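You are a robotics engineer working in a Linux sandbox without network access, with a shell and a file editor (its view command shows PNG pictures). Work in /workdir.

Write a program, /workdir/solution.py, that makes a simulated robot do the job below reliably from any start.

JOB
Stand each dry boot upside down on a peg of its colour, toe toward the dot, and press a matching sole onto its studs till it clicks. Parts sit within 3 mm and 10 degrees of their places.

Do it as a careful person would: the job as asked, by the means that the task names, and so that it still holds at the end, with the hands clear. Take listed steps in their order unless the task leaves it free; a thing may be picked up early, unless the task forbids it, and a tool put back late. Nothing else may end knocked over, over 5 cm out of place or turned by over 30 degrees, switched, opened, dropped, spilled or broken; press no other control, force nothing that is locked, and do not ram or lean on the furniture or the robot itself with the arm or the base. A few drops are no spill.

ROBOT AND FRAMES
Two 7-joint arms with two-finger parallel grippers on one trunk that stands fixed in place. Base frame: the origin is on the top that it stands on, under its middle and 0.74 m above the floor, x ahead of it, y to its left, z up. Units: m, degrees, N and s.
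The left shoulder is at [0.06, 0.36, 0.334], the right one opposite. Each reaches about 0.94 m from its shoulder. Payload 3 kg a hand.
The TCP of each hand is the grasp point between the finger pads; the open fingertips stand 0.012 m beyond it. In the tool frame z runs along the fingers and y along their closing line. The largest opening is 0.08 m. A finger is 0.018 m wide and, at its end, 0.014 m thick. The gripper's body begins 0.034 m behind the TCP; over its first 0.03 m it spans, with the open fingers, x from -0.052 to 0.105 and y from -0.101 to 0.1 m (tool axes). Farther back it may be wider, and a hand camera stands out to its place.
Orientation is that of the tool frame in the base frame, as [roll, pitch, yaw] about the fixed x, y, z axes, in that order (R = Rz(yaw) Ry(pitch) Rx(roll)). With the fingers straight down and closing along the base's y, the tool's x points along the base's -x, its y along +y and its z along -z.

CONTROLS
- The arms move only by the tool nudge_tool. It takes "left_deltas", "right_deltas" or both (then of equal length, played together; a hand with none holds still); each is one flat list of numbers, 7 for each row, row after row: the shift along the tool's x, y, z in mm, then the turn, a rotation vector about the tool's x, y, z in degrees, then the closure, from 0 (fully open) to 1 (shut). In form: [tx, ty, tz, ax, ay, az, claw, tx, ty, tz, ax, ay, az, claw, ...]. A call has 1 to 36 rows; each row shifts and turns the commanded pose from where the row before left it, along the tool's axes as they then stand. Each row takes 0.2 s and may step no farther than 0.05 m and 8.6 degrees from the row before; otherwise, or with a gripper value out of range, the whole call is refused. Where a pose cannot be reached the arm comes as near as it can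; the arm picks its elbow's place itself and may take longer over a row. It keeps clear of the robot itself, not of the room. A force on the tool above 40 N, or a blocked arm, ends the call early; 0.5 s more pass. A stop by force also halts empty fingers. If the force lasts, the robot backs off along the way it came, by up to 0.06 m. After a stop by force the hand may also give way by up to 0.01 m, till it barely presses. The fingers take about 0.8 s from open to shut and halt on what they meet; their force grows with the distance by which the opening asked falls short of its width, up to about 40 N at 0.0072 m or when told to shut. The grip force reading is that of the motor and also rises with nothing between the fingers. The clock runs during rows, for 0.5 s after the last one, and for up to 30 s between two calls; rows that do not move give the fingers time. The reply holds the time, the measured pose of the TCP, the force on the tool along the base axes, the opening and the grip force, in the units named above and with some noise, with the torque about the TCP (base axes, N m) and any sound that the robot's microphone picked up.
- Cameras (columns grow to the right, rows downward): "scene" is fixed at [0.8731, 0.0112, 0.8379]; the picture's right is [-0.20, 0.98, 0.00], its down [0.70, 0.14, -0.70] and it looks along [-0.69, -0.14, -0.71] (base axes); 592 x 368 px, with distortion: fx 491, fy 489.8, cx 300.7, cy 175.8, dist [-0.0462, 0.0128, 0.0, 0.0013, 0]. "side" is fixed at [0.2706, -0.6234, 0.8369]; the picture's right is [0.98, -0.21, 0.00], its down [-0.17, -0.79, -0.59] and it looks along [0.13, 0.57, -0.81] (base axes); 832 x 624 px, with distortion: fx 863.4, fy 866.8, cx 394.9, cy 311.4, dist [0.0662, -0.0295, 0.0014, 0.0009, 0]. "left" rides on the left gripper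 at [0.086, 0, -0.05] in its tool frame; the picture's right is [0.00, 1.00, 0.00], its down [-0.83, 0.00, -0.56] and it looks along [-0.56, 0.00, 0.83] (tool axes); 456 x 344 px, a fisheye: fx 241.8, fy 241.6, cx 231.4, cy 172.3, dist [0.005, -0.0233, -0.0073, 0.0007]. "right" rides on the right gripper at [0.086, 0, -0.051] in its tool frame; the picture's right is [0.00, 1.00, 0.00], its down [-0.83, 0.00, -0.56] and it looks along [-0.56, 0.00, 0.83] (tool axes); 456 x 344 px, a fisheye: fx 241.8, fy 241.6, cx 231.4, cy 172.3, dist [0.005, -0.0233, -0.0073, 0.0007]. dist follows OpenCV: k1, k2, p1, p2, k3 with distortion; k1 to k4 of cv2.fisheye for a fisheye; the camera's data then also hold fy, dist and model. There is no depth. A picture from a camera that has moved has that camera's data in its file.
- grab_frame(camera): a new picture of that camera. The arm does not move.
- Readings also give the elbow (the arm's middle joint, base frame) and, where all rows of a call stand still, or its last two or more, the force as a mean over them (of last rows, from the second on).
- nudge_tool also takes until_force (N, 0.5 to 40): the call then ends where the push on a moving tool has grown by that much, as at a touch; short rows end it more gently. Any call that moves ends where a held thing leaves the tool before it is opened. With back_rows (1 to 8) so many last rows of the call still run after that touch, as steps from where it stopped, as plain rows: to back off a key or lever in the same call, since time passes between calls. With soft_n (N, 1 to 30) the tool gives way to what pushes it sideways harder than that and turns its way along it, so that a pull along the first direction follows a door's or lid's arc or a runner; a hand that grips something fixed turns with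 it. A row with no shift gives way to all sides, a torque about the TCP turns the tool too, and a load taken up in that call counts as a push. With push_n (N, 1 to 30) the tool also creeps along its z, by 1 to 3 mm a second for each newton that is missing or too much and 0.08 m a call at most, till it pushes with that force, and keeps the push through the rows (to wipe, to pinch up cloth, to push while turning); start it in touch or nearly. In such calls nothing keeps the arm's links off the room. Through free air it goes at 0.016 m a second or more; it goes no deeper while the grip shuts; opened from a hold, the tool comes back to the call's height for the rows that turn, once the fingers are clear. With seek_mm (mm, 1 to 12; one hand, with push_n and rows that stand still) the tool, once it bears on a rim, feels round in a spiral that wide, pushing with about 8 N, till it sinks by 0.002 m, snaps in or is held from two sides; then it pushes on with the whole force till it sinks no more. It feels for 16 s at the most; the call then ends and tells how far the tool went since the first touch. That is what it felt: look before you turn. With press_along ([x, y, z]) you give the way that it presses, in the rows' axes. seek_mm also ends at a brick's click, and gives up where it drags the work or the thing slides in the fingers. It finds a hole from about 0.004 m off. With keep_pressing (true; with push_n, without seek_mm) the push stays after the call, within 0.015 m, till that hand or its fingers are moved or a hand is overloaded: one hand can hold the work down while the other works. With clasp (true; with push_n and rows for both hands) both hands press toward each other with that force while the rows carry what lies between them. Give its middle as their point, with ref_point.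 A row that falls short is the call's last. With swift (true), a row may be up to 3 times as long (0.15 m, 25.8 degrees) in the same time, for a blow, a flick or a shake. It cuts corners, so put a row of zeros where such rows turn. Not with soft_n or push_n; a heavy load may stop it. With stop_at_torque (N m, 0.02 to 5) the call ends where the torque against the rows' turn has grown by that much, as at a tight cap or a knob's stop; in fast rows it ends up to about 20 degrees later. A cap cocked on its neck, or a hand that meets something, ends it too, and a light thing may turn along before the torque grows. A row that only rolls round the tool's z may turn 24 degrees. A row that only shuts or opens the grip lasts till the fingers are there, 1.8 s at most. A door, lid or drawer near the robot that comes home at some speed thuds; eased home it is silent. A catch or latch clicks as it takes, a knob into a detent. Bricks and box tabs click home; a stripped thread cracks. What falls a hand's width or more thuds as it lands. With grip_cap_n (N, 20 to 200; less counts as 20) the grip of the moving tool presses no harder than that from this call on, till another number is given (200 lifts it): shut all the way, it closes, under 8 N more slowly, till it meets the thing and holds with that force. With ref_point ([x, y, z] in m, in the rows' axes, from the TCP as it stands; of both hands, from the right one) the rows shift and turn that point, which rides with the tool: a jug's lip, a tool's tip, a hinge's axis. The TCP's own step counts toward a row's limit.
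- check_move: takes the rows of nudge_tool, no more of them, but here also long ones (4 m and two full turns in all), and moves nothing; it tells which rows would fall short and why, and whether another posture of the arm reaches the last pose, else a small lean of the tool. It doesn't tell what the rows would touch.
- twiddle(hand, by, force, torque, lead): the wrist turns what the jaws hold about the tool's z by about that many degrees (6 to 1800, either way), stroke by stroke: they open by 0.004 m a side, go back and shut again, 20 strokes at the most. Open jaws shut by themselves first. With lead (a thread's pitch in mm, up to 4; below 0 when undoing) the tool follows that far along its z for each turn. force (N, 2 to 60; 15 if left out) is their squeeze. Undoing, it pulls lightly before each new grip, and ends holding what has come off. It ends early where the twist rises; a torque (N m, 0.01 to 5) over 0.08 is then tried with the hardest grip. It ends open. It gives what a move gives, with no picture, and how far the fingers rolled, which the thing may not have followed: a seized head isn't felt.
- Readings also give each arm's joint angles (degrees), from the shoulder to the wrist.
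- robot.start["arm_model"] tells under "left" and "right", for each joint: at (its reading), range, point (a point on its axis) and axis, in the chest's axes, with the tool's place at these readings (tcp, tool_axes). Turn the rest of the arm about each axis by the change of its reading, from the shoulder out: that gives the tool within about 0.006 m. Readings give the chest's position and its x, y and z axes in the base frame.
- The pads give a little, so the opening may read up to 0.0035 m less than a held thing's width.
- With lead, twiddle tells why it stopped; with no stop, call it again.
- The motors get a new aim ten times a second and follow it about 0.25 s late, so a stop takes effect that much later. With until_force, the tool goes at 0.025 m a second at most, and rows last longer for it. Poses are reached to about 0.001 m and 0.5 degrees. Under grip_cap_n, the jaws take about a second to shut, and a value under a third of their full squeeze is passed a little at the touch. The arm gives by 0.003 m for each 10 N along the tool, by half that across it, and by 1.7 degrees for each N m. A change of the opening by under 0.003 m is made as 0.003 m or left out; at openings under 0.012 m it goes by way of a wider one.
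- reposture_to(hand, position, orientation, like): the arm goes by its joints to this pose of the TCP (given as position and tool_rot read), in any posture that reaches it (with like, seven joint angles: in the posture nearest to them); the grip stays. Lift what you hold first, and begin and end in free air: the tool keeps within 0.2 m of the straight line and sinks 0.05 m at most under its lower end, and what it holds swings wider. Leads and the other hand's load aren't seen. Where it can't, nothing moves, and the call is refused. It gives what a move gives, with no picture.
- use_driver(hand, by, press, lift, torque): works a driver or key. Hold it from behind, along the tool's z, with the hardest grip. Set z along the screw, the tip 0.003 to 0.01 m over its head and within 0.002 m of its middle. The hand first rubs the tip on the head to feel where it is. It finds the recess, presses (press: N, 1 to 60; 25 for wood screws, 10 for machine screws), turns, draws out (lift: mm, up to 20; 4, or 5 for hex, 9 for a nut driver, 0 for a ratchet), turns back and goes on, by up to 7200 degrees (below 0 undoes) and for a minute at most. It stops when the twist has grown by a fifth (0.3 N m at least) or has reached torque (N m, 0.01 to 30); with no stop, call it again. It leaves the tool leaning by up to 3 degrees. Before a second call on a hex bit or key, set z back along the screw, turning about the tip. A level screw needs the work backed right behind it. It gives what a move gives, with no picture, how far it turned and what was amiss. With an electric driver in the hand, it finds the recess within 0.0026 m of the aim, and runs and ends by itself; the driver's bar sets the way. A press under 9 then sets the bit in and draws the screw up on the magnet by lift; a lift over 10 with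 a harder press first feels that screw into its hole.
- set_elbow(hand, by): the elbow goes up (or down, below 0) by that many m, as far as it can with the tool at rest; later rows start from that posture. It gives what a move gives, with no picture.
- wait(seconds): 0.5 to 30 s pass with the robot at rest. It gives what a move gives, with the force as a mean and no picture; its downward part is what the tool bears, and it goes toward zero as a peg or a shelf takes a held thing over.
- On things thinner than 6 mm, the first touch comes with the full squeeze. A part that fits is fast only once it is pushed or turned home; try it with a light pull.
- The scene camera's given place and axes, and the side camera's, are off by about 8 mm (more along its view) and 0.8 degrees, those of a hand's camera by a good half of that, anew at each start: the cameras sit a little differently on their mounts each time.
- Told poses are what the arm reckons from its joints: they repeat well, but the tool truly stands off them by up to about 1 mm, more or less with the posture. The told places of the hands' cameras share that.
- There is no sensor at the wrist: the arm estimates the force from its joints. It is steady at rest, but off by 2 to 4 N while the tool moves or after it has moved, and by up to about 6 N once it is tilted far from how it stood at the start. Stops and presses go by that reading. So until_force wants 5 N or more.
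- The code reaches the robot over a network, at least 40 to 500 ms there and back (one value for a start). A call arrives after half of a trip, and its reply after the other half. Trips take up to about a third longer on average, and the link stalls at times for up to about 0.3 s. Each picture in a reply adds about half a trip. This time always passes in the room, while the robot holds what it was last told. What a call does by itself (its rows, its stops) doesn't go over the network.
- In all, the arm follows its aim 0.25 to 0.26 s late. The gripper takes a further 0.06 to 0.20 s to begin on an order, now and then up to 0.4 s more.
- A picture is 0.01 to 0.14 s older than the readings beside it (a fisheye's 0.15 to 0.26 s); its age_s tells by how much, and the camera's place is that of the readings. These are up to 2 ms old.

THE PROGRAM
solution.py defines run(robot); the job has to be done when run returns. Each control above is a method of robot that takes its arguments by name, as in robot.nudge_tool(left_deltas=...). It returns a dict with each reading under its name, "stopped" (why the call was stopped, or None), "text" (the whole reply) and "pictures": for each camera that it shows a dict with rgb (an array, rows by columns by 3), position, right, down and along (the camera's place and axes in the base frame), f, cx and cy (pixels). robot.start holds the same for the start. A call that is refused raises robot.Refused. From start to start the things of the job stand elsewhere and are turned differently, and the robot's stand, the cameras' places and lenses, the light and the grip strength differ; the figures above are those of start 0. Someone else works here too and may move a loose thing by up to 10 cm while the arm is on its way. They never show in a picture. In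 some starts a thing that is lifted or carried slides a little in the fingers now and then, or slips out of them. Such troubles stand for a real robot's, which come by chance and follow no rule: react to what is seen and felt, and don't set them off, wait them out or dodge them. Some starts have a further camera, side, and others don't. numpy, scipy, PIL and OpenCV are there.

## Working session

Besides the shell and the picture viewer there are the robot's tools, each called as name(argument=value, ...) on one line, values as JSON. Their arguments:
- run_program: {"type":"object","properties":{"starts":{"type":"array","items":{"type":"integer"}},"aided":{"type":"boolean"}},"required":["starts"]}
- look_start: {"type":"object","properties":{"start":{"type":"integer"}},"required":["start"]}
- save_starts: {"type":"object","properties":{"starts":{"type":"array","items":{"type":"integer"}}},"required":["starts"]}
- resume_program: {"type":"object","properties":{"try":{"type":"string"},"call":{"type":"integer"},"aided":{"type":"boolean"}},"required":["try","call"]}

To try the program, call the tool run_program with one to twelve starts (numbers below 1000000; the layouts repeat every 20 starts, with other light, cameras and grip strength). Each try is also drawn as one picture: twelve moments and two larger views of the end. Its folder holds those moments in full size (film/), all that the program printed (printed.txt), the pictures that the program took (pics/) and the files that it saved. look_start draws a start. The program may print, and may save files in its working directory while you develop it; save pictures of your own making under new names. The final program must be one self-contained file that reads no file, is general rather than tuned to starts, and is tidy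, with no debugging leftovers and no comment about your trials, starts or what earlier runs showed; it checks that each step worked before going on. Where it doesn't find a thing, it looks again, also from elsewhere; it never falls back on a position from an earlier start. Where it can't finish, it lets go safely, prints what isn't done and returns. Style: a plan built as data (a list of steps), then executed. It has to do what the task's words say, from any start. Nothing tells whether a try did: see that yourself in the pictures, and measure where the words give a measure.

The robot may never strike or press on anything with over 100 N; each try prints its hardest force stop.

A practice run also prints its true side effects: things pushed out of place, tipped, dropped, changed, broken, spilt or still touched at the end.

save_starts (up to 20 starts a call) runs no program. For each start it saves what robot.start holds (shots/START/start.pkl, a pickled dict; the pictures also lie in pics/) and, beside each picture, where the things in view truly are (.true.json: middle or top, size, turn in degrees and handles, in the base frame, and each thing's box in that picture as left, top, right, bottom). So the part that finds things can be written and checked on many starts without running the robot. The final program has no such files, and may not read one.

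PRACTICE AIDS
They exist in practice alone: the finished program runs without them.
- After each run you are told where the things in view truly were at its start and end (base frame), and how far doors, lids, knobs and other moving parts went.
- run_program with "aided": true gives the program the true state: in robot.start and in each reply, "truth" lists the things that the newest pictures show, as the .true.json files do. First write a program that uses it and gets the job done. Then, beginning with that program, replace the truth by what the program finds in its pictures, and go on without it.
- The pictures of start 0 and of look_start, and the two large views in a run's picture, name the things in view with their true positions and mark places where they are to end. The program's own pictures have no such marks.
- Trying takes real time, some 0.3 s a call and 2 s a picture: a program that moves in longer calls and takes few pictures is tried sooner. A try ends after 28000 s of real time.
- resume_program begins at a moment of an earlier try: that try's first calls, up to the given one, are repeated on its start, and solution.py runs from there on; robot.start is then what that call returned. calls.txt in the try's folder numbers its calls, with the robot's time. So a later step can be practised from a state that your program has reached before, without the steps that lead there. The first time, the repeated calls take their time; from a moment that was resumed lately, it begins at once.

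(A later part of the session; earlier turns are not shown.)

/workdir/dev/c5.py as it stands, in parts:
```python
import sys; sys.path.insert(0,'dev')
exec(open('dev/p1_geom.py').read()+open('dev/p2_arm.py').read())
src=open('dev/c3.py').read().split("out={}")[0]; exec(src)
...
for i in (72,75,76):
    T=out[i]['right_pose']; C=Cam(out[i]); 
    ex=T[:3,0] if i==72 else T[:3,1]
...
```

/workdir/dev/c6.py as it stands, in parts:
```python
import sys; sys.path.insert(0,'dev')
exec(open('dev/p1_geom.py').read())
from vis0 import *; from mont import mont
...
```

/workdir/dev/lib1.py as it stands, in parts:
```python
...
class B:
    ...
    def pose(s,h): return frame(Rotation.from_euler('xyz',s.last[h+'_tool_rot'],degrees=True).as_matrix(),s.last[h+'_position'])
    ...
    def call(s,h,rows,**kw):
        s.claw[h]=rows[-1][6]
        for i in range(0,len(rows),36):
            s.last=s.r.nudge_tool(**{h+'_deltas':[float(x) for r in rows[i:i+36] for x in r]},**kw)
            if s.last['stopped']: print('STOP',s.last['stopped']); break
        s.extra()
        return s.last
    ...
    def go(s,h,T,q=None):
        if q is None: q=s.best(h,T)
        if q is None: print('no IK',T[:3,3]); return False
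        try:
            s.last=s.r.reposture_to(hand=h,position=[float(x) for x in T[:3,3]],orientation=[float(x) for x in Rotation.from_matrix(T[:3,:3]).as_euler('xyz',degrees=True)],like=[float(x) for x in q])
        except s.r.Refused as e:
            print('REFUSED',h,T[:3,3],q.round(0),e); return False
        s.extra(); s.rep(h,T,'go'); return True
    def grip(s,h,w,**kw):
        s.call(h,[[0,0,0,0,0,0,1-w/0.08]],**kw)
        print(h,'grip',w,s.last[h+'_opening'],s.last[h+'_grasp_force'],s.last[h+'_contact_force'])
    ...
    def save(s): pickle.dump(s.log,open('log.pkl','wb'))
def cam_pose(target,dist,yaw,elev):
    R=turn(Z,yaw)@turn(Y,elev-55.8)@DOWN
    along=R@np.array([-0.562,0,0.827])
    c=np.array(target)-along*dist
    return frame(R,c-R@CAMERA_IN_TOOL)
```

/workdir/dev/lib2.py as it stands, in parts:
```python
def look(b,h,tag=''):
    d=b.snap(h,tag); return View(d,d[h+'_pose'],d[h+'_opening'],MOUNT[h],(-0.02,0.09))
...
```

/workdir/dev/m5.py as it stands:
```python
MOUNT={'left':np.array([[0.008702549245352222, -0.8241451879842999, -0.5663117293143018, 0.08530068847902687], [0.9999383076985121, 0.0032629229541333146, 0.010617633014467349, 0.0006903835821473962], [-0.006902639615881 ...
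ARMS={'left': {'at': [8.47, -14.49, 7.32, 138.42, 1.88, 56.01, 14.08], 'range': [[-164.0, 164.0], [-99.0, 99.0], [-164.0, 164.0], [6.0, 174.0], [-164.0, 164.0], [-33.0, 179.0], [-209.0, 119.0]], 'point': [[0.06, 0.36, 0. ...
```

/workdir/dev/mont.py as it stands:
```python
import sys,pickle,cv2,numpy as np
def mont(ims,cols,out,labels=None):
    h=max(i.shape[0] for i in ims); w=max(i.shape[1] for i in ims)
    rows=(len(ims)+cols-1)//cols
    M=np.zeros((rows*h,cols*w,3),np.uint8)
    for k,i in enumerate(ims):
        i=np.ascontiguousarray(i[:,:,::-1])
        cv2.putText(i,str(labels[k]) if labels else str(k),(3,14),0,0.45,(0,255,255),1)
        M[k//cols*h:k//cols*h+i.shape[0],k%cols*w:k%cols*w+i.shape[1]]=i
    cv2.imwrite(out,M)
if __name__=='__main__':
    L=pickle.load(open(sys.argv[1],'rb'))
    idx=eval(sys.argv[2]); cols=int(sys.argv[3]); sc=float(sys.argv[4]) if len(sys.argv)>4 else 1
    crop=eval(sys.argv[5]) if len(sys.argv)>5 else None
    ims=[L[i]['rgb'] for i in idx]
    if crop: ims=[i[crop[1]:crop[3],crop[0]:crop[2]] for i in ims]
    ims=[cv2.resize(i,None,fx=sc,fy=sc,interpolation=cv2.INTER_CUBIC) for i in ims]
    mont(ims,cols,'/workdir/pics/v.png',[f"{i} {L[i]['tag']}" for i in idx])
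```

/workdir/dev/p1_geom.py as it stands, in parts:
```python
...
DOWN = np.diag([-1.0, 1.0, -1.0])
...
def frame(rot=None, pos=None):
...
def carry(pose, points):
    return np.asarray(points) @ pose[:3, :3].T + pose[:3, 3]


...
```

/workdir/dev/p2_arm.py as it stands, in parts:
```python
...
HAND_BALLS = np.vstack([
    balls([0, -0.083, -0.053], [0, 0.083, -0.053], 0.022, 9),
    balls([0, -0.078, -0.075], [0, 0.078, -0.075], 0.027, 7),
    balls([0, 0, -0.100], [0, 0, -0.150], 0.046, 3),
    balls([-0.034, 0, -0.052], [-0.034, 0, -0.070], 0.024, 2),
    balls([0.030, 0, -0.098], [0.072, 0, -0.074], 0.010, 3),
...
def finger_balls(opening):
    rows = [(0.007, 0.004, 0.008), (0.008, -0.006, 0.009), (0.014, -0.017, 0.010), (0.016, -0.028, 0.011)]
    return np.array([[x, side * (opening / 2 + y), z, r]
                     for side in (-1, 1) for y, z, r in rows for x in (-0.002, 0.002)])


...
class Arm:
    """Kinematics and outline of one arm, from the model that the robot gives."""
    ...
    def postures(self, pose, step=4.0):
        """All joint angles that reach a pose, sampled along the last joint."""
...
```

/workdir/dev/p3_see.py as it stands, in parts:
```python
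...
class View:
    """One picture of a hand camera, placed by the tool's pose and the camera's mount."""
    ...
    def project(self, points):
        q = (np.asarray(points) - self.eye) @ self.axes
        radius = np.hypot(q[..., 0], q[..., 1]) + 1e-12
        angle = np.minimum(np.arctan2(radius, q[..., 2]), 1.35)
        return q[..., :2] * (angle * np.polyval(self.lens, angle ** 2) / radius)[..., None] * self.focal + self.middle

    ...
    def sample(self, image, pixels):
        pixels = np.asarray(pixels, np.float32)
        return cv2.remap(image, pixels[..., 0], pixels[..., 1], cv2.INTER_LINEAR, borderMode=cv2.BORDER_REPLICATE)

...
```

```bash
cd /workdir; python3 -c "
import pickle
L=pickle.load(open('runs/007_start5/log.pkl','rb'))
for i,d in enumerate(L): print(i,d['tag'],d['cam'])
"; python3 dev/mont.py runs/007_start5/log.pkl "[1,2,3,4,5,6]" 3 1.2; cat runs/007_start5/calls.txt | tail -60 | cut -c1-200
```

```text
0 sole right
1 sole right
2 at right
3 held right
4 under left
5 over right
6 pressed right
7 after right
50 72.2 s nudge_tool
51 73.7 s wait
52 74.0 s grab_frame
53 76.0 s nudge_tool
54 77.4 s nudge_tool
55 78.7 s wait
56 79.1 s grab_frame
57 81.9 s nudge_tool
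58 83.2 s wait
59 83.6 s grab_frame
60 87.8 s nudge_tool
61 89.2 s wait
62 89.5 s grab_frame
63 92.4 s nudge_tool
64 94.9 s reposture_to
65 97.3 s reposture_to
66 98.8 s nudge_tool
67 100.1 s wait
68 100.4 s grab_frame
69 102.2 s nudge_tool
70 103.6 s wait
71 104.0 s grab_frame
72 106.0 s nudge_tool
73 107.4 s wait
74 107.7 s grab_frame
75 109.4 s nudge_tool
76 111.3 s nudge_tool
77 112.6 s wait
78 112.9 s grab_frame
79 117.2 s reposture_to
80 121.7 s reposture_to
81 123.0 s wait
82 123.4 s grab_frame
83 128.1 s reposture_to
84 132.0 s reposture_to
85 133.4 s nudge_tool
86 134.8 s wait
87 135.1 s grab_frame
88 136.7 s wait
89 138.1 s nudge_tool
90 139.5 s nudge_tool
91 141.1 s nudge_tool
92 142.6 s nudge_tool
93 144.1 s nudge_tool
94 145.5 s nudge_tool
95 147.1 s nudge_tool
96 148.5 s nudge_tool
97 150.0 s nudge_tool
98 151.4 s nudge_tool
99 152.8 s nudge_tool
100 154.3 s nudge_tool
101 155.9 s nudge_tool
102 157.3 s nudge_tool
103 158.6 s wait
104 159.0 s grab_frame
105 161.3 s nudge_tool
106 162.7 s nudge_tool
107 164.1 s wait
108 164.4 s grab_frame
109 164.9 s grab_frame
```

View /workdir/pics/v.png

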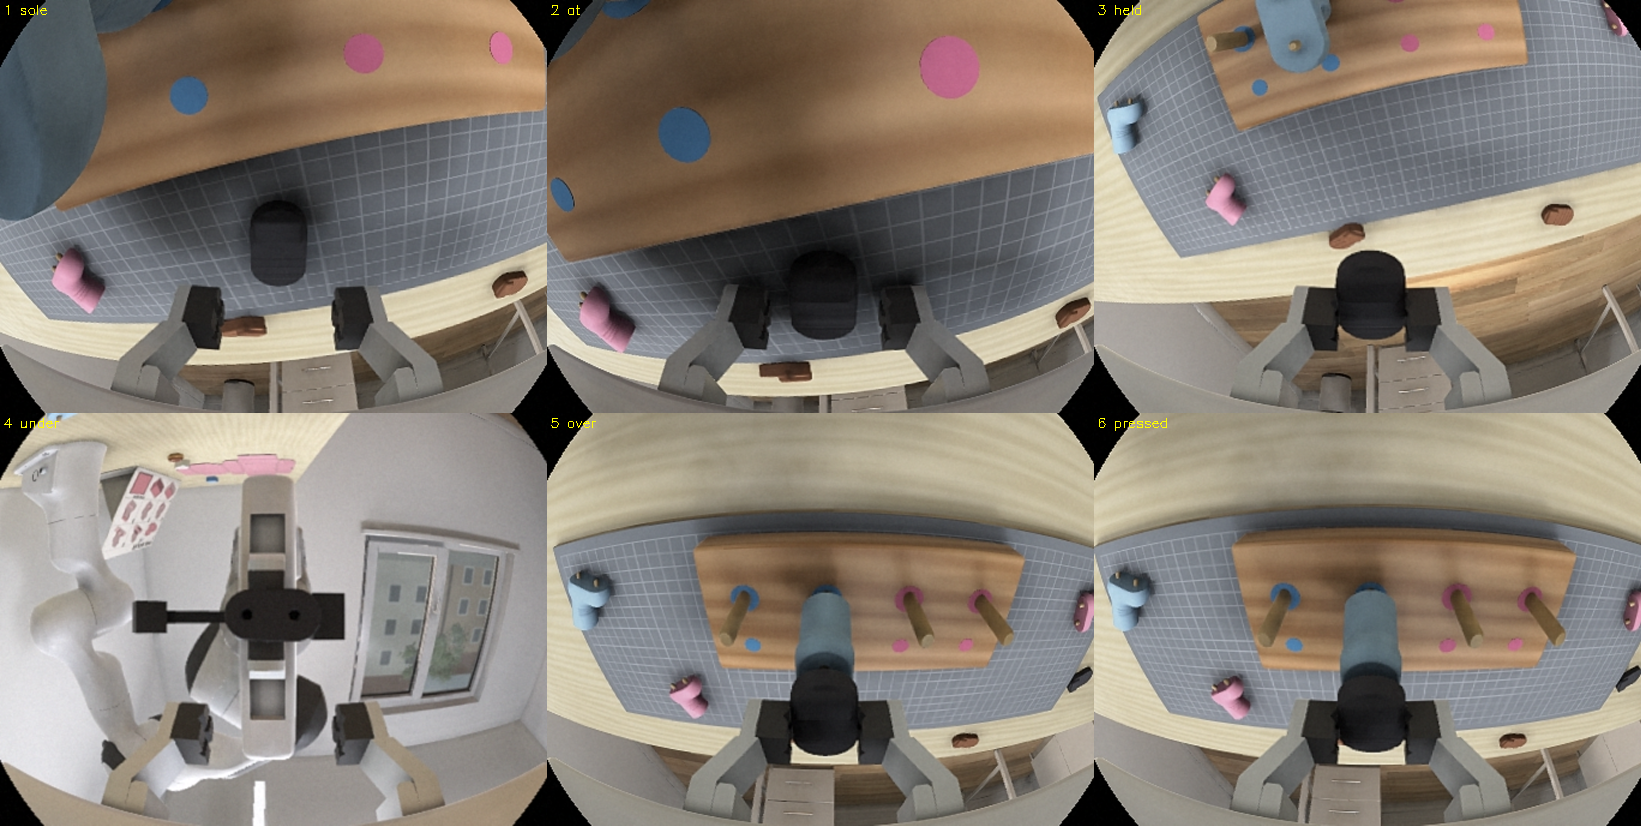

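```bash
cd /workdir; cat > dev/a1.py <<'E'
exec(open('dev/p1_geom.py').read()+open('dev/p2_arm.py').read()+open('dev/p3_see.py').read()+open('dev/p4_fit.py').read()+open('dev/m5.py').read())
import pickle
L=pickle.load(open('runs/007_start5/log.pkl','rb'))
d=L[4]; v=View(d,d['left_pose'],d['left_opening'],MOUNT['left'],(0,0))
S=d['right_pose']@frame(DOWN,[0,0,0.0135])
g=np.mgrid[-20:20:0.05,-30:30:0.05]
P=np.stack([g[1],-g[0],0*g[0]],-1)/1000
im=v.sample(v.rgb,v.project(carry(S,P)))
im=np.clip(im*3.5,0,255).astype(np.uint8)[:,:,::-1].copy()
for x in range(-30,30,5):
    cv2.line(im,(int((x+30)*20),0),(int((x+30)*20),30),(0,255,255),1); cv2.putText(im,str(x),(int((x+30)*20)+2,40),0,0.5,(0,255,255),1)
for y in range(-20,20,5):
    cv2.line(im,(0,int((y+20)*20)),(30,int((y+20)*20)),(0,255,255),1)
cv2.imwrite('pics/v.png',im)
E
python3 dev/a1.py
```

```text
(no output)
```

View /workdir/pics/v.png

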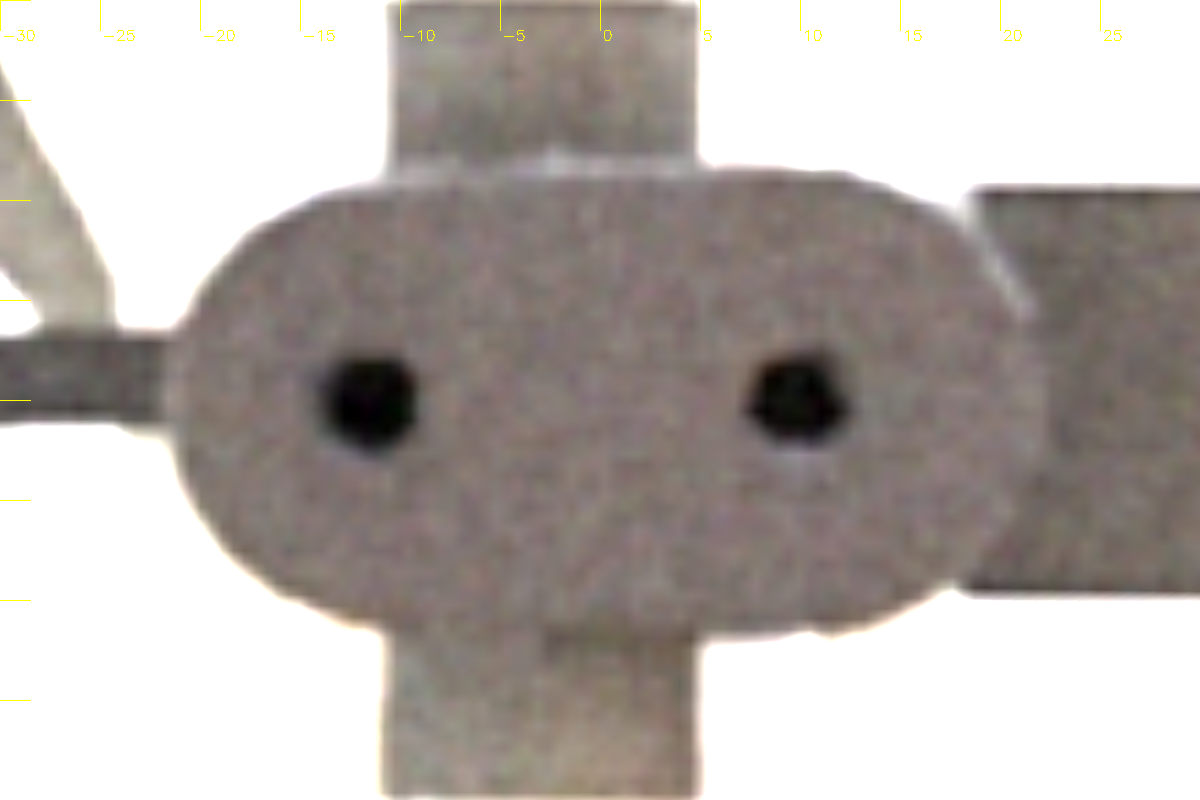

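```bash
cd /workdir; cat > dev/e5.py <<'E'
def run(robot):
    b=B(robot)
    try: main(b,robot)
    finally: b.save()
def truth(robot):
    for t in robot.grab_frame(camera='side')['truth']:
        if abs(t['centre'][0]-0.32)<0.04 and abs(t['centre'][1])<0.1: print(t)
def main(b,robot):
    h='right'; b.claw[h]=1
    b.go('left',cam_pose([0.323,-0.022,0.094],0.14,100,4)); look(b,'left','side0')
    truth(robot)
    b.call(h,[[-0.9,0,0,0,0,0,1],[0]*6+[1]]); print(b.pose(h)[:3,3]*1000)
    r=b.call(h,[[0]*6+[1]]*3,push_n=8); print(b.pose(h)[:3,3]*1000, r[h+'_contact_force']);look(b,'left','side1')
    r=b.call(h,[[0]*6+[1]]*6,push_n=8); print(b.pose(h)[:3,3]*1000, r[h+'_contact_force']);look(b,'left','side2')
    r=b.call(h,[[0]*6+[1]]*6,push_n=25,seek_mm=3); print(r['text'][:1500]); print(b.pose(h)[:3,3]*1000, r[h+'_contact_force']);look(b,'left','side3')
    truth(robot)
E
cat dev/p1_geom.py dev/p2_arm.py dev/p3_see.py dev/p4_fit.py dev/m5.py dev/lib1.py dev/lib2.py dev/e5.py > solution.py
python3 - <<'E'
exec(open('/workdir/solution.py').read())
A=Arm(ARMS['left'],frame(None,[0,0,0.3339]))
for yaw in (70,90,100,120):
  for el in (4,10,20):
    T=cam_pose([0.323,-0.022,0.094],0.14,yaw,el); Q=A.postures(T)
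    hb=carry(T,np.vstack([HAND_BALLS,finger_balls(0.08)])[:,:3])
    print(yaw,el,T[:3,3],len(Q),hb[:,2].min())
E
```

```text
70 4 [ 0.3069 -0.0663  0.1404] 23 0.10394884386735118
70 10 [ 0.3086 -0.0615  0.1451] 24 0.12020528925916603
70 20 [ 0.3119 -0.0526  0.1516] 24 0.14657475199157924
90 4 [ 0.323  -0.0692  0.1404] 22 0.10394884386735116
90 10 [ 0.323  -0.0641  0.1451] 21 0.12020528925916601
90 20 [ 0.323  -0.0545  0.1516] 22 0.14657475199157924
100 4 [ 0.3312 -0.0685  0.1404] 22 0.10394884386735116
100 10 [ 0.3303 -0.0634  0.1451] 22 0.12020528925916601
100 20 [ 0.3287 -0.054   0.1516] 21 0.14657475199157924
120 4 [ 0.3466 -0.0628  0.1404] 27 0.10394884386735116
120 10 [ 0.344  -0.0584  0.1451] 26 0.12020528925916601
120 20 [ 0.3393 -0.0502  0.1516] 26 0.14657475199157924
```

```bash
cd /workdir; sed -i "s/b.go('left',cam_pose(\[0.323,-0.022,0.094\],0.14,100,4))/b.grip('left',0); b.go('left',cam_pose([0.323,-0.022,0.094],0.17,-130,4))/" dev/e5.py
cat dev/p1_geom.py dev/p2_arm.py dev/p3_see.py dev/p4_fit.py dev/m5.py dev/lib1.py dev/lib2.py dev/e5.py > solution.py
python3 - <<'E'
exec(open('/workdir/solution.py').read())
A=Arm(ARMS['left'],frame(None,[0,0,0.3339]))
for yaw in (-130,):
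  for el in (4,10):
    T=cam_pose([0.323,-0.022,0.094],0.17,yaw,el); Q=A.postures(T)
    HB=np.vstack([HAND_BALLS,finger_balls(0.0)])
    hb=carry(T,HB[:,:3]); hr=carry(frame(DOWN,[0.323,-0.022,0.11]),HB[:,:3])
    print(yaw,el,T[:3,3],len(Q),hb[:,2].min(),(np.linalg.norm(hb[:,None]-hr,axis=-1)-HB[:,3]-HB[:,3:]).min())
E
```

```text
-130 4 [0.3726 0.0371 0.1425] 49 0.10604200893723482 -0.0038836150109361166
-130 10 [0.369  0.0328 0.1503] 53 0.1254148426160006 -0.018719738772356134
```

```bash
cd /workdir; sed -i "s/0.17,-130,4/0.185,-135,2/" dev/e5.py
cat dev/p1_geom.py dev/p2_arm.py dev/p3_see.py dev/p4_fit.py dev/m5.py dev/lib1.py dev/lib2.py dev/e5.py > solution.py
```

```text
(no output)
```

resume_program(try="007_start5", call=88, aided=true)

```text
start 5: the program ran to its end; ended at 174 s after 16 calls; force stops 0; side effects: sole is still touched; picture: runs/008_start5/film.png
truly, at the start (base frame, m): dry blue boot middle [0.322, -0.204, 0.02], turned 17.0 degrees; dry blue boot middle [0.416, 0.138, 0.02], turned -120.0 degrees; dry pink boot middle [0.418, -0.136, 0.018], turned 66.0 degrees; dry pink boot middle [0.328, 0.203, 0.018], turned 107.0 degrees; large black sole middle [0.431, 0.278, 0.006], turned -159.0 degrees; large black sole middle [0.42, -0.017, 0.015], turned 76.0 degrees; small brown sole middle [0.516, 0.139, 0.006], turned 162.0 degrees; small brown sole middle [0.485, -0.057, 0.011], turned 40.0 degrees; small work board middle [0.375, 0.0, 0.005], turned 90.0 degrees; peg block middle [0.327, 0.0, 0.04], turned 90.0 degrees
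truly, at the end (base frame, m): dry blue boot middle [0.322, -0.204, 0.02], turned 17.0 degrees; dry blue boot middle [0.324, -0.021, 0.071], turned 91.0 degrees; dry pink boot middle [0.418, -0.136, 0.018], turned 66.0 degrees; dry pink boot middle [0.328, 0.203, 0.018], turned -78.0 degrees; large black sole middle [0.431, 0.278, 0.006], turned -159.0 degrees; large black sole middle [0.327, -0.021, 0.096], turned 89.0 degrees; small brown sole middle [0.516, 0.139, 0.006], turned 162.0 degrees; small brown sole middle [0.485, -0.057, 0.011], turned 39.0 degrees; peg block middle [0.327, 0.0, 0.04], turned 90.0 degrees; small work board middle [0.375, 0.0, 0.005], turned 90.0 degrees
left grip 0 0.0 20.8 [3.5, -0.3, -1.9]
go left [0.3893 0.0443 0.1403] err [-0.2 -0.3 -0.6] [ 0.1 -0.1  0.1] F [1.3, 0.2, -2.5] q [  25.   16.    2.  134.   56.   66. -148.] t 143.9
{'name': 'dry blue boot', 'centre': [0.323, -0.023, 0.072], 'size': [0.022, 0.043, 0.044], 'yaw': 90.0, 'tilt': 1, 'foot_top_z': [0.049, 0.095]}
{'name': 'large black sole', 'centre': [0.324, -0.022, 0.102], 'size': [0.024, 0.044, 0.011], 'yaw': 91.0, 'tilt': 0, 'foot_top_z': [0.097, 0.108]}
{'name': 'peg block', 'centre': [0.327, 0.0, 0.04], 'size': [0.184, 0.084, 0.061], 'yaw': 90.0, 'tilt': 0, 'foot_top_z': [0.009, 0.07]}
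[323.6 -22.  111.8]
[325.3 -21.9 105.3] [0.9, -0.9, 8.9]
[325.4 -21.5 105.3] [0.6, -0.9, 7.0]
   | the right tool went since the first touch: [0.0011, 0.0013, -0.0007]
t: 171.9
left_position: [0.3891, 0.0442, 0.1399]
left_tool_rot: [-179.9, 53.6, 45.2]
left_contact_force: [1.1, 0.0, -2.6]
left_mean force: [1.11, 0.14, -2.48]
left_moment: [-0.3, 0.38, -0.07]
left_opening: 0.0
left_grasp_force: 21.4
left_joint angles: [24.9, 16.2, 2.4, 133.9, 56.0, 66.5, -148.5]
left_elbow: [0.21, 0.286, 0.6149]
right_position: [0.3266, -0.02, 0.1048]
right_tool_rot: [-179.5, -0.2, 178.7]
right_contact_force: [-2.6, -2.0, 6.8]
right_mean force: [0.35, -0.98, 6.79]
right_moment: [-0.18, 0.22, 0.02]
right_opening: 0.0234
right_grasp_force: 43.3
right_joint angles: [39.4, 7.8, 11.8, 150.0, -4.4, 22.9, 56.4]
right_elbow: [0.1439, -0.2689, 0.636]
right joints allow a turn about the tool's z of: [70.0, -300.0]
the right tool went since the first touch: [0.0011, 0.0013, -0.0007]
chest position: [0.0002, 0.0003, 0.3338]
chest axes: [[1.0, 0.0, 0.0001], [0.0, 1.0, 0.0], [-0.0001, 0.0, 1.0]]
[326.6 -20.  104.8] [-2.6, -2.0, 6.8]
{'name': 'dry blue boot', 'centre': [0.324, -0.021, 0.071], 'size': [0.022, 0.043, 0.044], 'yaw': 91.0, 'tilt': 6, 'foot_top_z': [0.047, 0.096]}
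{'name': 'large black sole', 'centre': [0.327, -0.021, 0.096], 'size': [0.024, 0.044, 0.011], 'yaw': 89.0, 'tilt': 4, 'foot_top_z': [0.089, 0.103]}
{'name': 'peg block', 'centre': [0.327, 0.0, 0.04], 'size': [0.184, 0.084, 0.061], 'yaw': 90.0, 'tilt': 0, 'foot_top_z': [0.009, 0.07]}
```

```bash
cd /workdir; python3 dev/mont.py runs/008_start5/log.pkl "[0,1,2,3]" 2 6 "(170,120,300,220)"
```

```text
(no output)
```

View /workdir/pics/v.png

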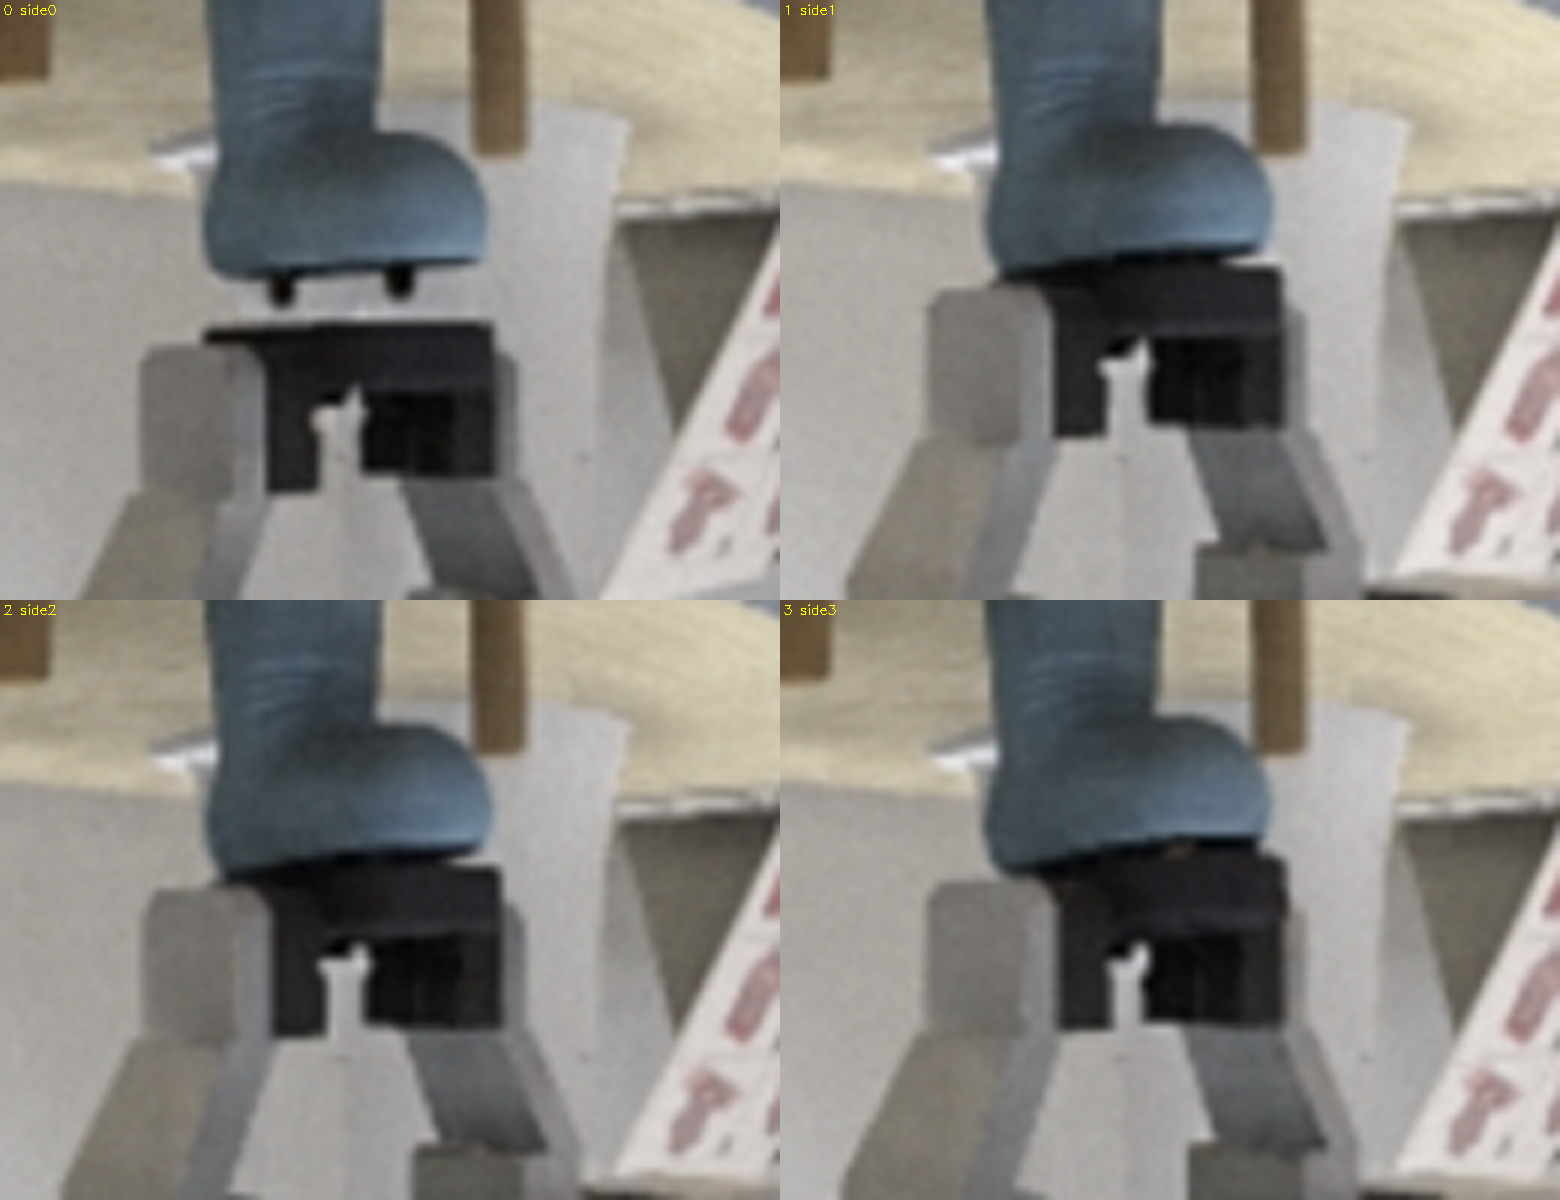

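```bash
cd /workdir; python3 - <<'E'
s=open('dev/e5.py').read()
i=s.index("    r=b.call(h,[[0]*6+[1]]*3")
s=s[:i]+'''    for f in (6,10,14,18,22,26,30):
        r=b.call(h,[[0]*6+[1]]*8,push_n=f); print(f,b.pose(h)[:3,3]*1000,r[h+'_tool_rot'], r[h+'_contact_force'],[k for k in r if not k.startswith(('left','right'))]);look(b,'left','f%d'%f)
        truth(robot)
    b.grip(h,0.032); look(b,'left','open'); truth(robot)
'''
s=s.replace("if abs(t['centre'][0]-0.32)<0.04 and abs(t['centre'][1])<0.1: print(t)","if abs(t['centre'][0]-0.32)<0.04 and abs(t['centre'][1])<0.1: print('     ',t['name'],t['centre'],t['yaw'],t['tilt'],t['foot_top_z'])")
open('dev/e5.py','w').write(s)
E
cat dev/p1_geom.py dev/p2_arm.py dev/p3_see.py dev/p4_fit.py dev/m5.py dev/lib1.py dev/lib2.py dev/e5.py > solution.py
```

```text
(no output)
```

resume_program(try="007_start5", call=88, aided=true)

```text
start 5: the program ran to its end; ended at 186 s after 38 calls; force stops 0; side effects: none; picture: runs/009_start5/film.png
truly, at the start (base frame, m): dry blue boot middle [0.322, -0.204, 0.02], turned 17.0 degrees; dry blue boot middle [0.416, 0.138, 0.02], turned -120.0 degrees; dry pink boot middle [0.418, -0.136, 0.018], turned 66.0 degrees; dry pink boot middle [0.328, 0.203, 0.018], turned 107.0 degrees; large black sole middle [0.431, 0.278, 0.006], turned -159.0 degrees; large black sole middle [0.42, -0.017, 0.015], turned 76.0 degrees; small brown sole middle [0.516, 0.139, 0.006], turned 162.0 degrees; small brown sole middle [0.485, -0.057, 0.011], turned 40.0 degrees; small work board middle [0.375, 0.0, 0.005], turned 90.0 degrees; peg block middle [0.327, 0.0, 0.04], turned 90.0 degrees
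truly, at the end (base frame, m): dry blue boot middle [0.322, -0.204, 0.02], turned 17.0 degrees; dry blue boot middle [0.323, -0.021, 0.072], turned 91.0 degrees; dry pink boot middle [0.417, -0.136, 0.018], turned 66.0 degrees; dry pink boot middle [0.328, 0.203, 0.018], turned -78.0 degrees; large black sole middle [0.431, 0.278, 0.006], turned -159.0 degrees; large black sole middle [0.325, -0.021, 0.095], turned 91.0 degrees; small brown sole middle [0.516, 0.139, 0.006], turned 162.0 degrees; small brown sole middle [0.485, -0.057, 0.011], turned 39.0 degrees; peg block middle [0.327, 0.001, 0.04], turned 90.0 degrees; small work board middle [0.375, 0.0, 0.005], turned 90.0 degrees
 't', 'chest position', 'chest axes', 'truth', 'pictures']
      dry blue boot [0.323, -0.022, 0.072] 91.0 4 [0.048, 0.095]
      large black sole [0.325, -0.022, 0.096] 91.0 0 [0.091, 0.102]
      peg block [0.327, 0.0, 0.04] 90.0 0 [0.009, 0.07]
10 [325.1 -21.4 105.1] [-179.9, -0.2, -179.8] [1.5, -0.1, 9.6] ['stopped', 'text', 't', 'chest position', 'chest axes', 'truth', 'pictures']
      dry blue boot [0.324, -0.022, 0.072] 90.0 4 [0.048, 0.095]
      large black sole [0.326, -0.022, 0.096] 91.0 2 [0.09, 0.102]
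      peg block [0.327, 0.0, 0.04] 90.0 0 [0.009, 0.07]
   | heard: snap
14 [326.1 -21.7 103.1] [-179.8, -0.2, -179.8] [0.8, -2.7, 13.5] ['stopped', 'text', 't', 'chest position', 'chest axes', 'heard', 'truth', 'pictures']
      dry blue boot [0.324, -0.022, 0.071] 90.0 5 [0.047, 0.096]
      large black sole [0.326, -0.022, 0.095] 91.0 5 [0.087, 0.102]
      peg block [0.327, 0.0, 0.039] 90.0 0 [0.009, 0.07]
18 [326.5 -21.5 102.7] [-179.7, -0.1, -179.8] [1.0, -3.4, 18.2] ['stopped', 'text', 't', 'chest position', 'chest axes', 'truth', 'pictures']
      dry blue boot [0.324, -0.022, 0.071] 90.0 7 [0.046, 0.096]
      large black sole [0.327, -0.022, 0.094] 91.0 7 [0.086, 0.102]
      peg block [0.327, 0.0, 0.039] 90.0 0 [0.009, 0.07]
22 [326.7 -21.3 102.5] [-179.8, 0.1, -179.8] [1.7, -3.3, 20.7] ['stopped', 'text', 't', 'chest position', 'chest axes', 'truth', 'pictures']
      dry blue boot [0.324, -0.021, 0.071] 90.0 7 [0.046, 0.096]
      large black sole [0.327, -0.021, 0.094] 91.0 7 [0.086, 0.102]
      peg block [0.327, 0.0, 0.039] 90.0 0 [0.009, 0.07]
26 [327.1 -20.4 102. ] [-179.8, 0.2, -179.7] [0.7, -4.1, 25.4] ['stopped', 'text', 't', 'chest position', 'chest axes', 'truth', 'pictures']
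      dry blue boot [0.324, -0.021, 0.071] 90.0 8 [0.046, 0.096]
      large black sole [0.328, -0.021, 0.094] 91.0 8 [0.085, 0.103]
      peg block [0.327, 0.001, 0.039] 90.0 0 [0.009, 0.07]
30 [327.1 -20.  101.9] [-179.9, 0.3, -179.7] [1.5, -4.6, 29.8] ['stopped', 'text', 't', 'chest position', 'chest axes', 'truth', 'pictures']
      dry blue boot [0.324, -0.021, 0.071] 90.0 8 [0.046, 0.096]
      large black sole [0.328, -0.02, 0.094] 91.0 8 [0.085, 0.103]
      peg block [0.327, 0.001, 0.039] 90.0 0 [0.009, 0.07]
right grip 0.032 0.0323 0.1 [0.4, -1.2, -1.8]
      dry blue boot [0.323, -0.021, 0.072] 91.0 4 [0.048, 0.096]
      large black sole [0.325, -0.021, 0.095] 91.0 4 [0.088, 0.102]
      peg block [0.327, 0.001, 0.04] 90.0 0 [0.009, 0.07]
```

```bash
cd /workdir; python3 - <<'E'
import pickle,sys
sys.path.insert(0,'dev')
from mont import mont
ims=[];lab=[]
for n in (0,1,3,7,10,13):
    s=pickle.load(open(f'shots/{n}/start.pkl','rb')); ims.append(s['pictures']['scene']['rgb']); lab.append(n)
mont(ims,3,'pics/v.png',lab)
import json
for n in range(20):
    T={}
    import glob
    for f in glob.glob(f'shots/{n}/pics/*.true.json'):
        j=json.load(open(f))
        for t in (j if isinstance(j,list) else j.get('things',[])):
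            T[(t['name'],tuple(t['centre']))]=t
    m=[k[1] for k in T if 'board' in k[0]]
    print(n,m,[ (k[0],k[1],T[k]['size']) for k in T if not any(w in k[0] for w in ('boot','sole','board','block'))])
s=pickle.load(open('shots/0/start.pkl','rb')); print(s['arm_model']['right']['range']); print({k:v for k,v in s['pictures']['left'].items() if k!='rgb'})
E
```

```text
0 [] []
1 [(0.375, -0.05, 0.005)] [('clay doughnut', (0.21, -0.63, 0.009), [0.04, 0.039, 0.018])]
2 [(0.275, 0.0, 0.005)] []
3 [] []
4 [(0.275, 0.05, 0.005)] []
5 [(0.375, 0.0, 0.005)] []
6 [(0.375, 0.05, 0.005)] []
7 [(0.275, -0.1, 0.005)] [('clay doughnut', (0.11, -0.68, 0.009), [0.04, 0.039, 0.018])]
8 [(0.325, 0.0, 0.005)] []
9 [] []
10 [(0.225, 0.05, 0.005)] []
11 [(0.325, 0.05, 0.005)] []
12 [(0.325, 0.0, 0.005)] []
13 [] []
14 [] []
15 [] []
16 [] []
17 [(0.275, 0.0, 0.005)] []
18 [(0.325, -0.1, 0.005)] [('clay doughnut', (0.16, -0.68, 0.009), [0.04, 0.039, 0.018])]
19 [] []
[[-164.0, 164.0], [-99.0, 99.0], [-164.0, 164.0], [6.0, 174.0], [-164.0, 164.0], [-33.0, 179.0], [-209.0, 119.0]]
{'position': array([0.5507, 0.2143, 0.3072]), 'right': array([-1.5e-03,  1.0e+00,  2.0e-04]), 'down': array([0.8264, 0.0011, 0.5631]), 'along': array([ 0.5631,  0.001 , -0.8264]), 'f': 241.8, 'cx': 231.4, 'cy': 172.3, 'fy': 241.6, 'dist': array([ 0.005 , -0.0233, -0.0073,  0.0007]), 'model': 'fisheye', 'age_s': 0.231}
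```

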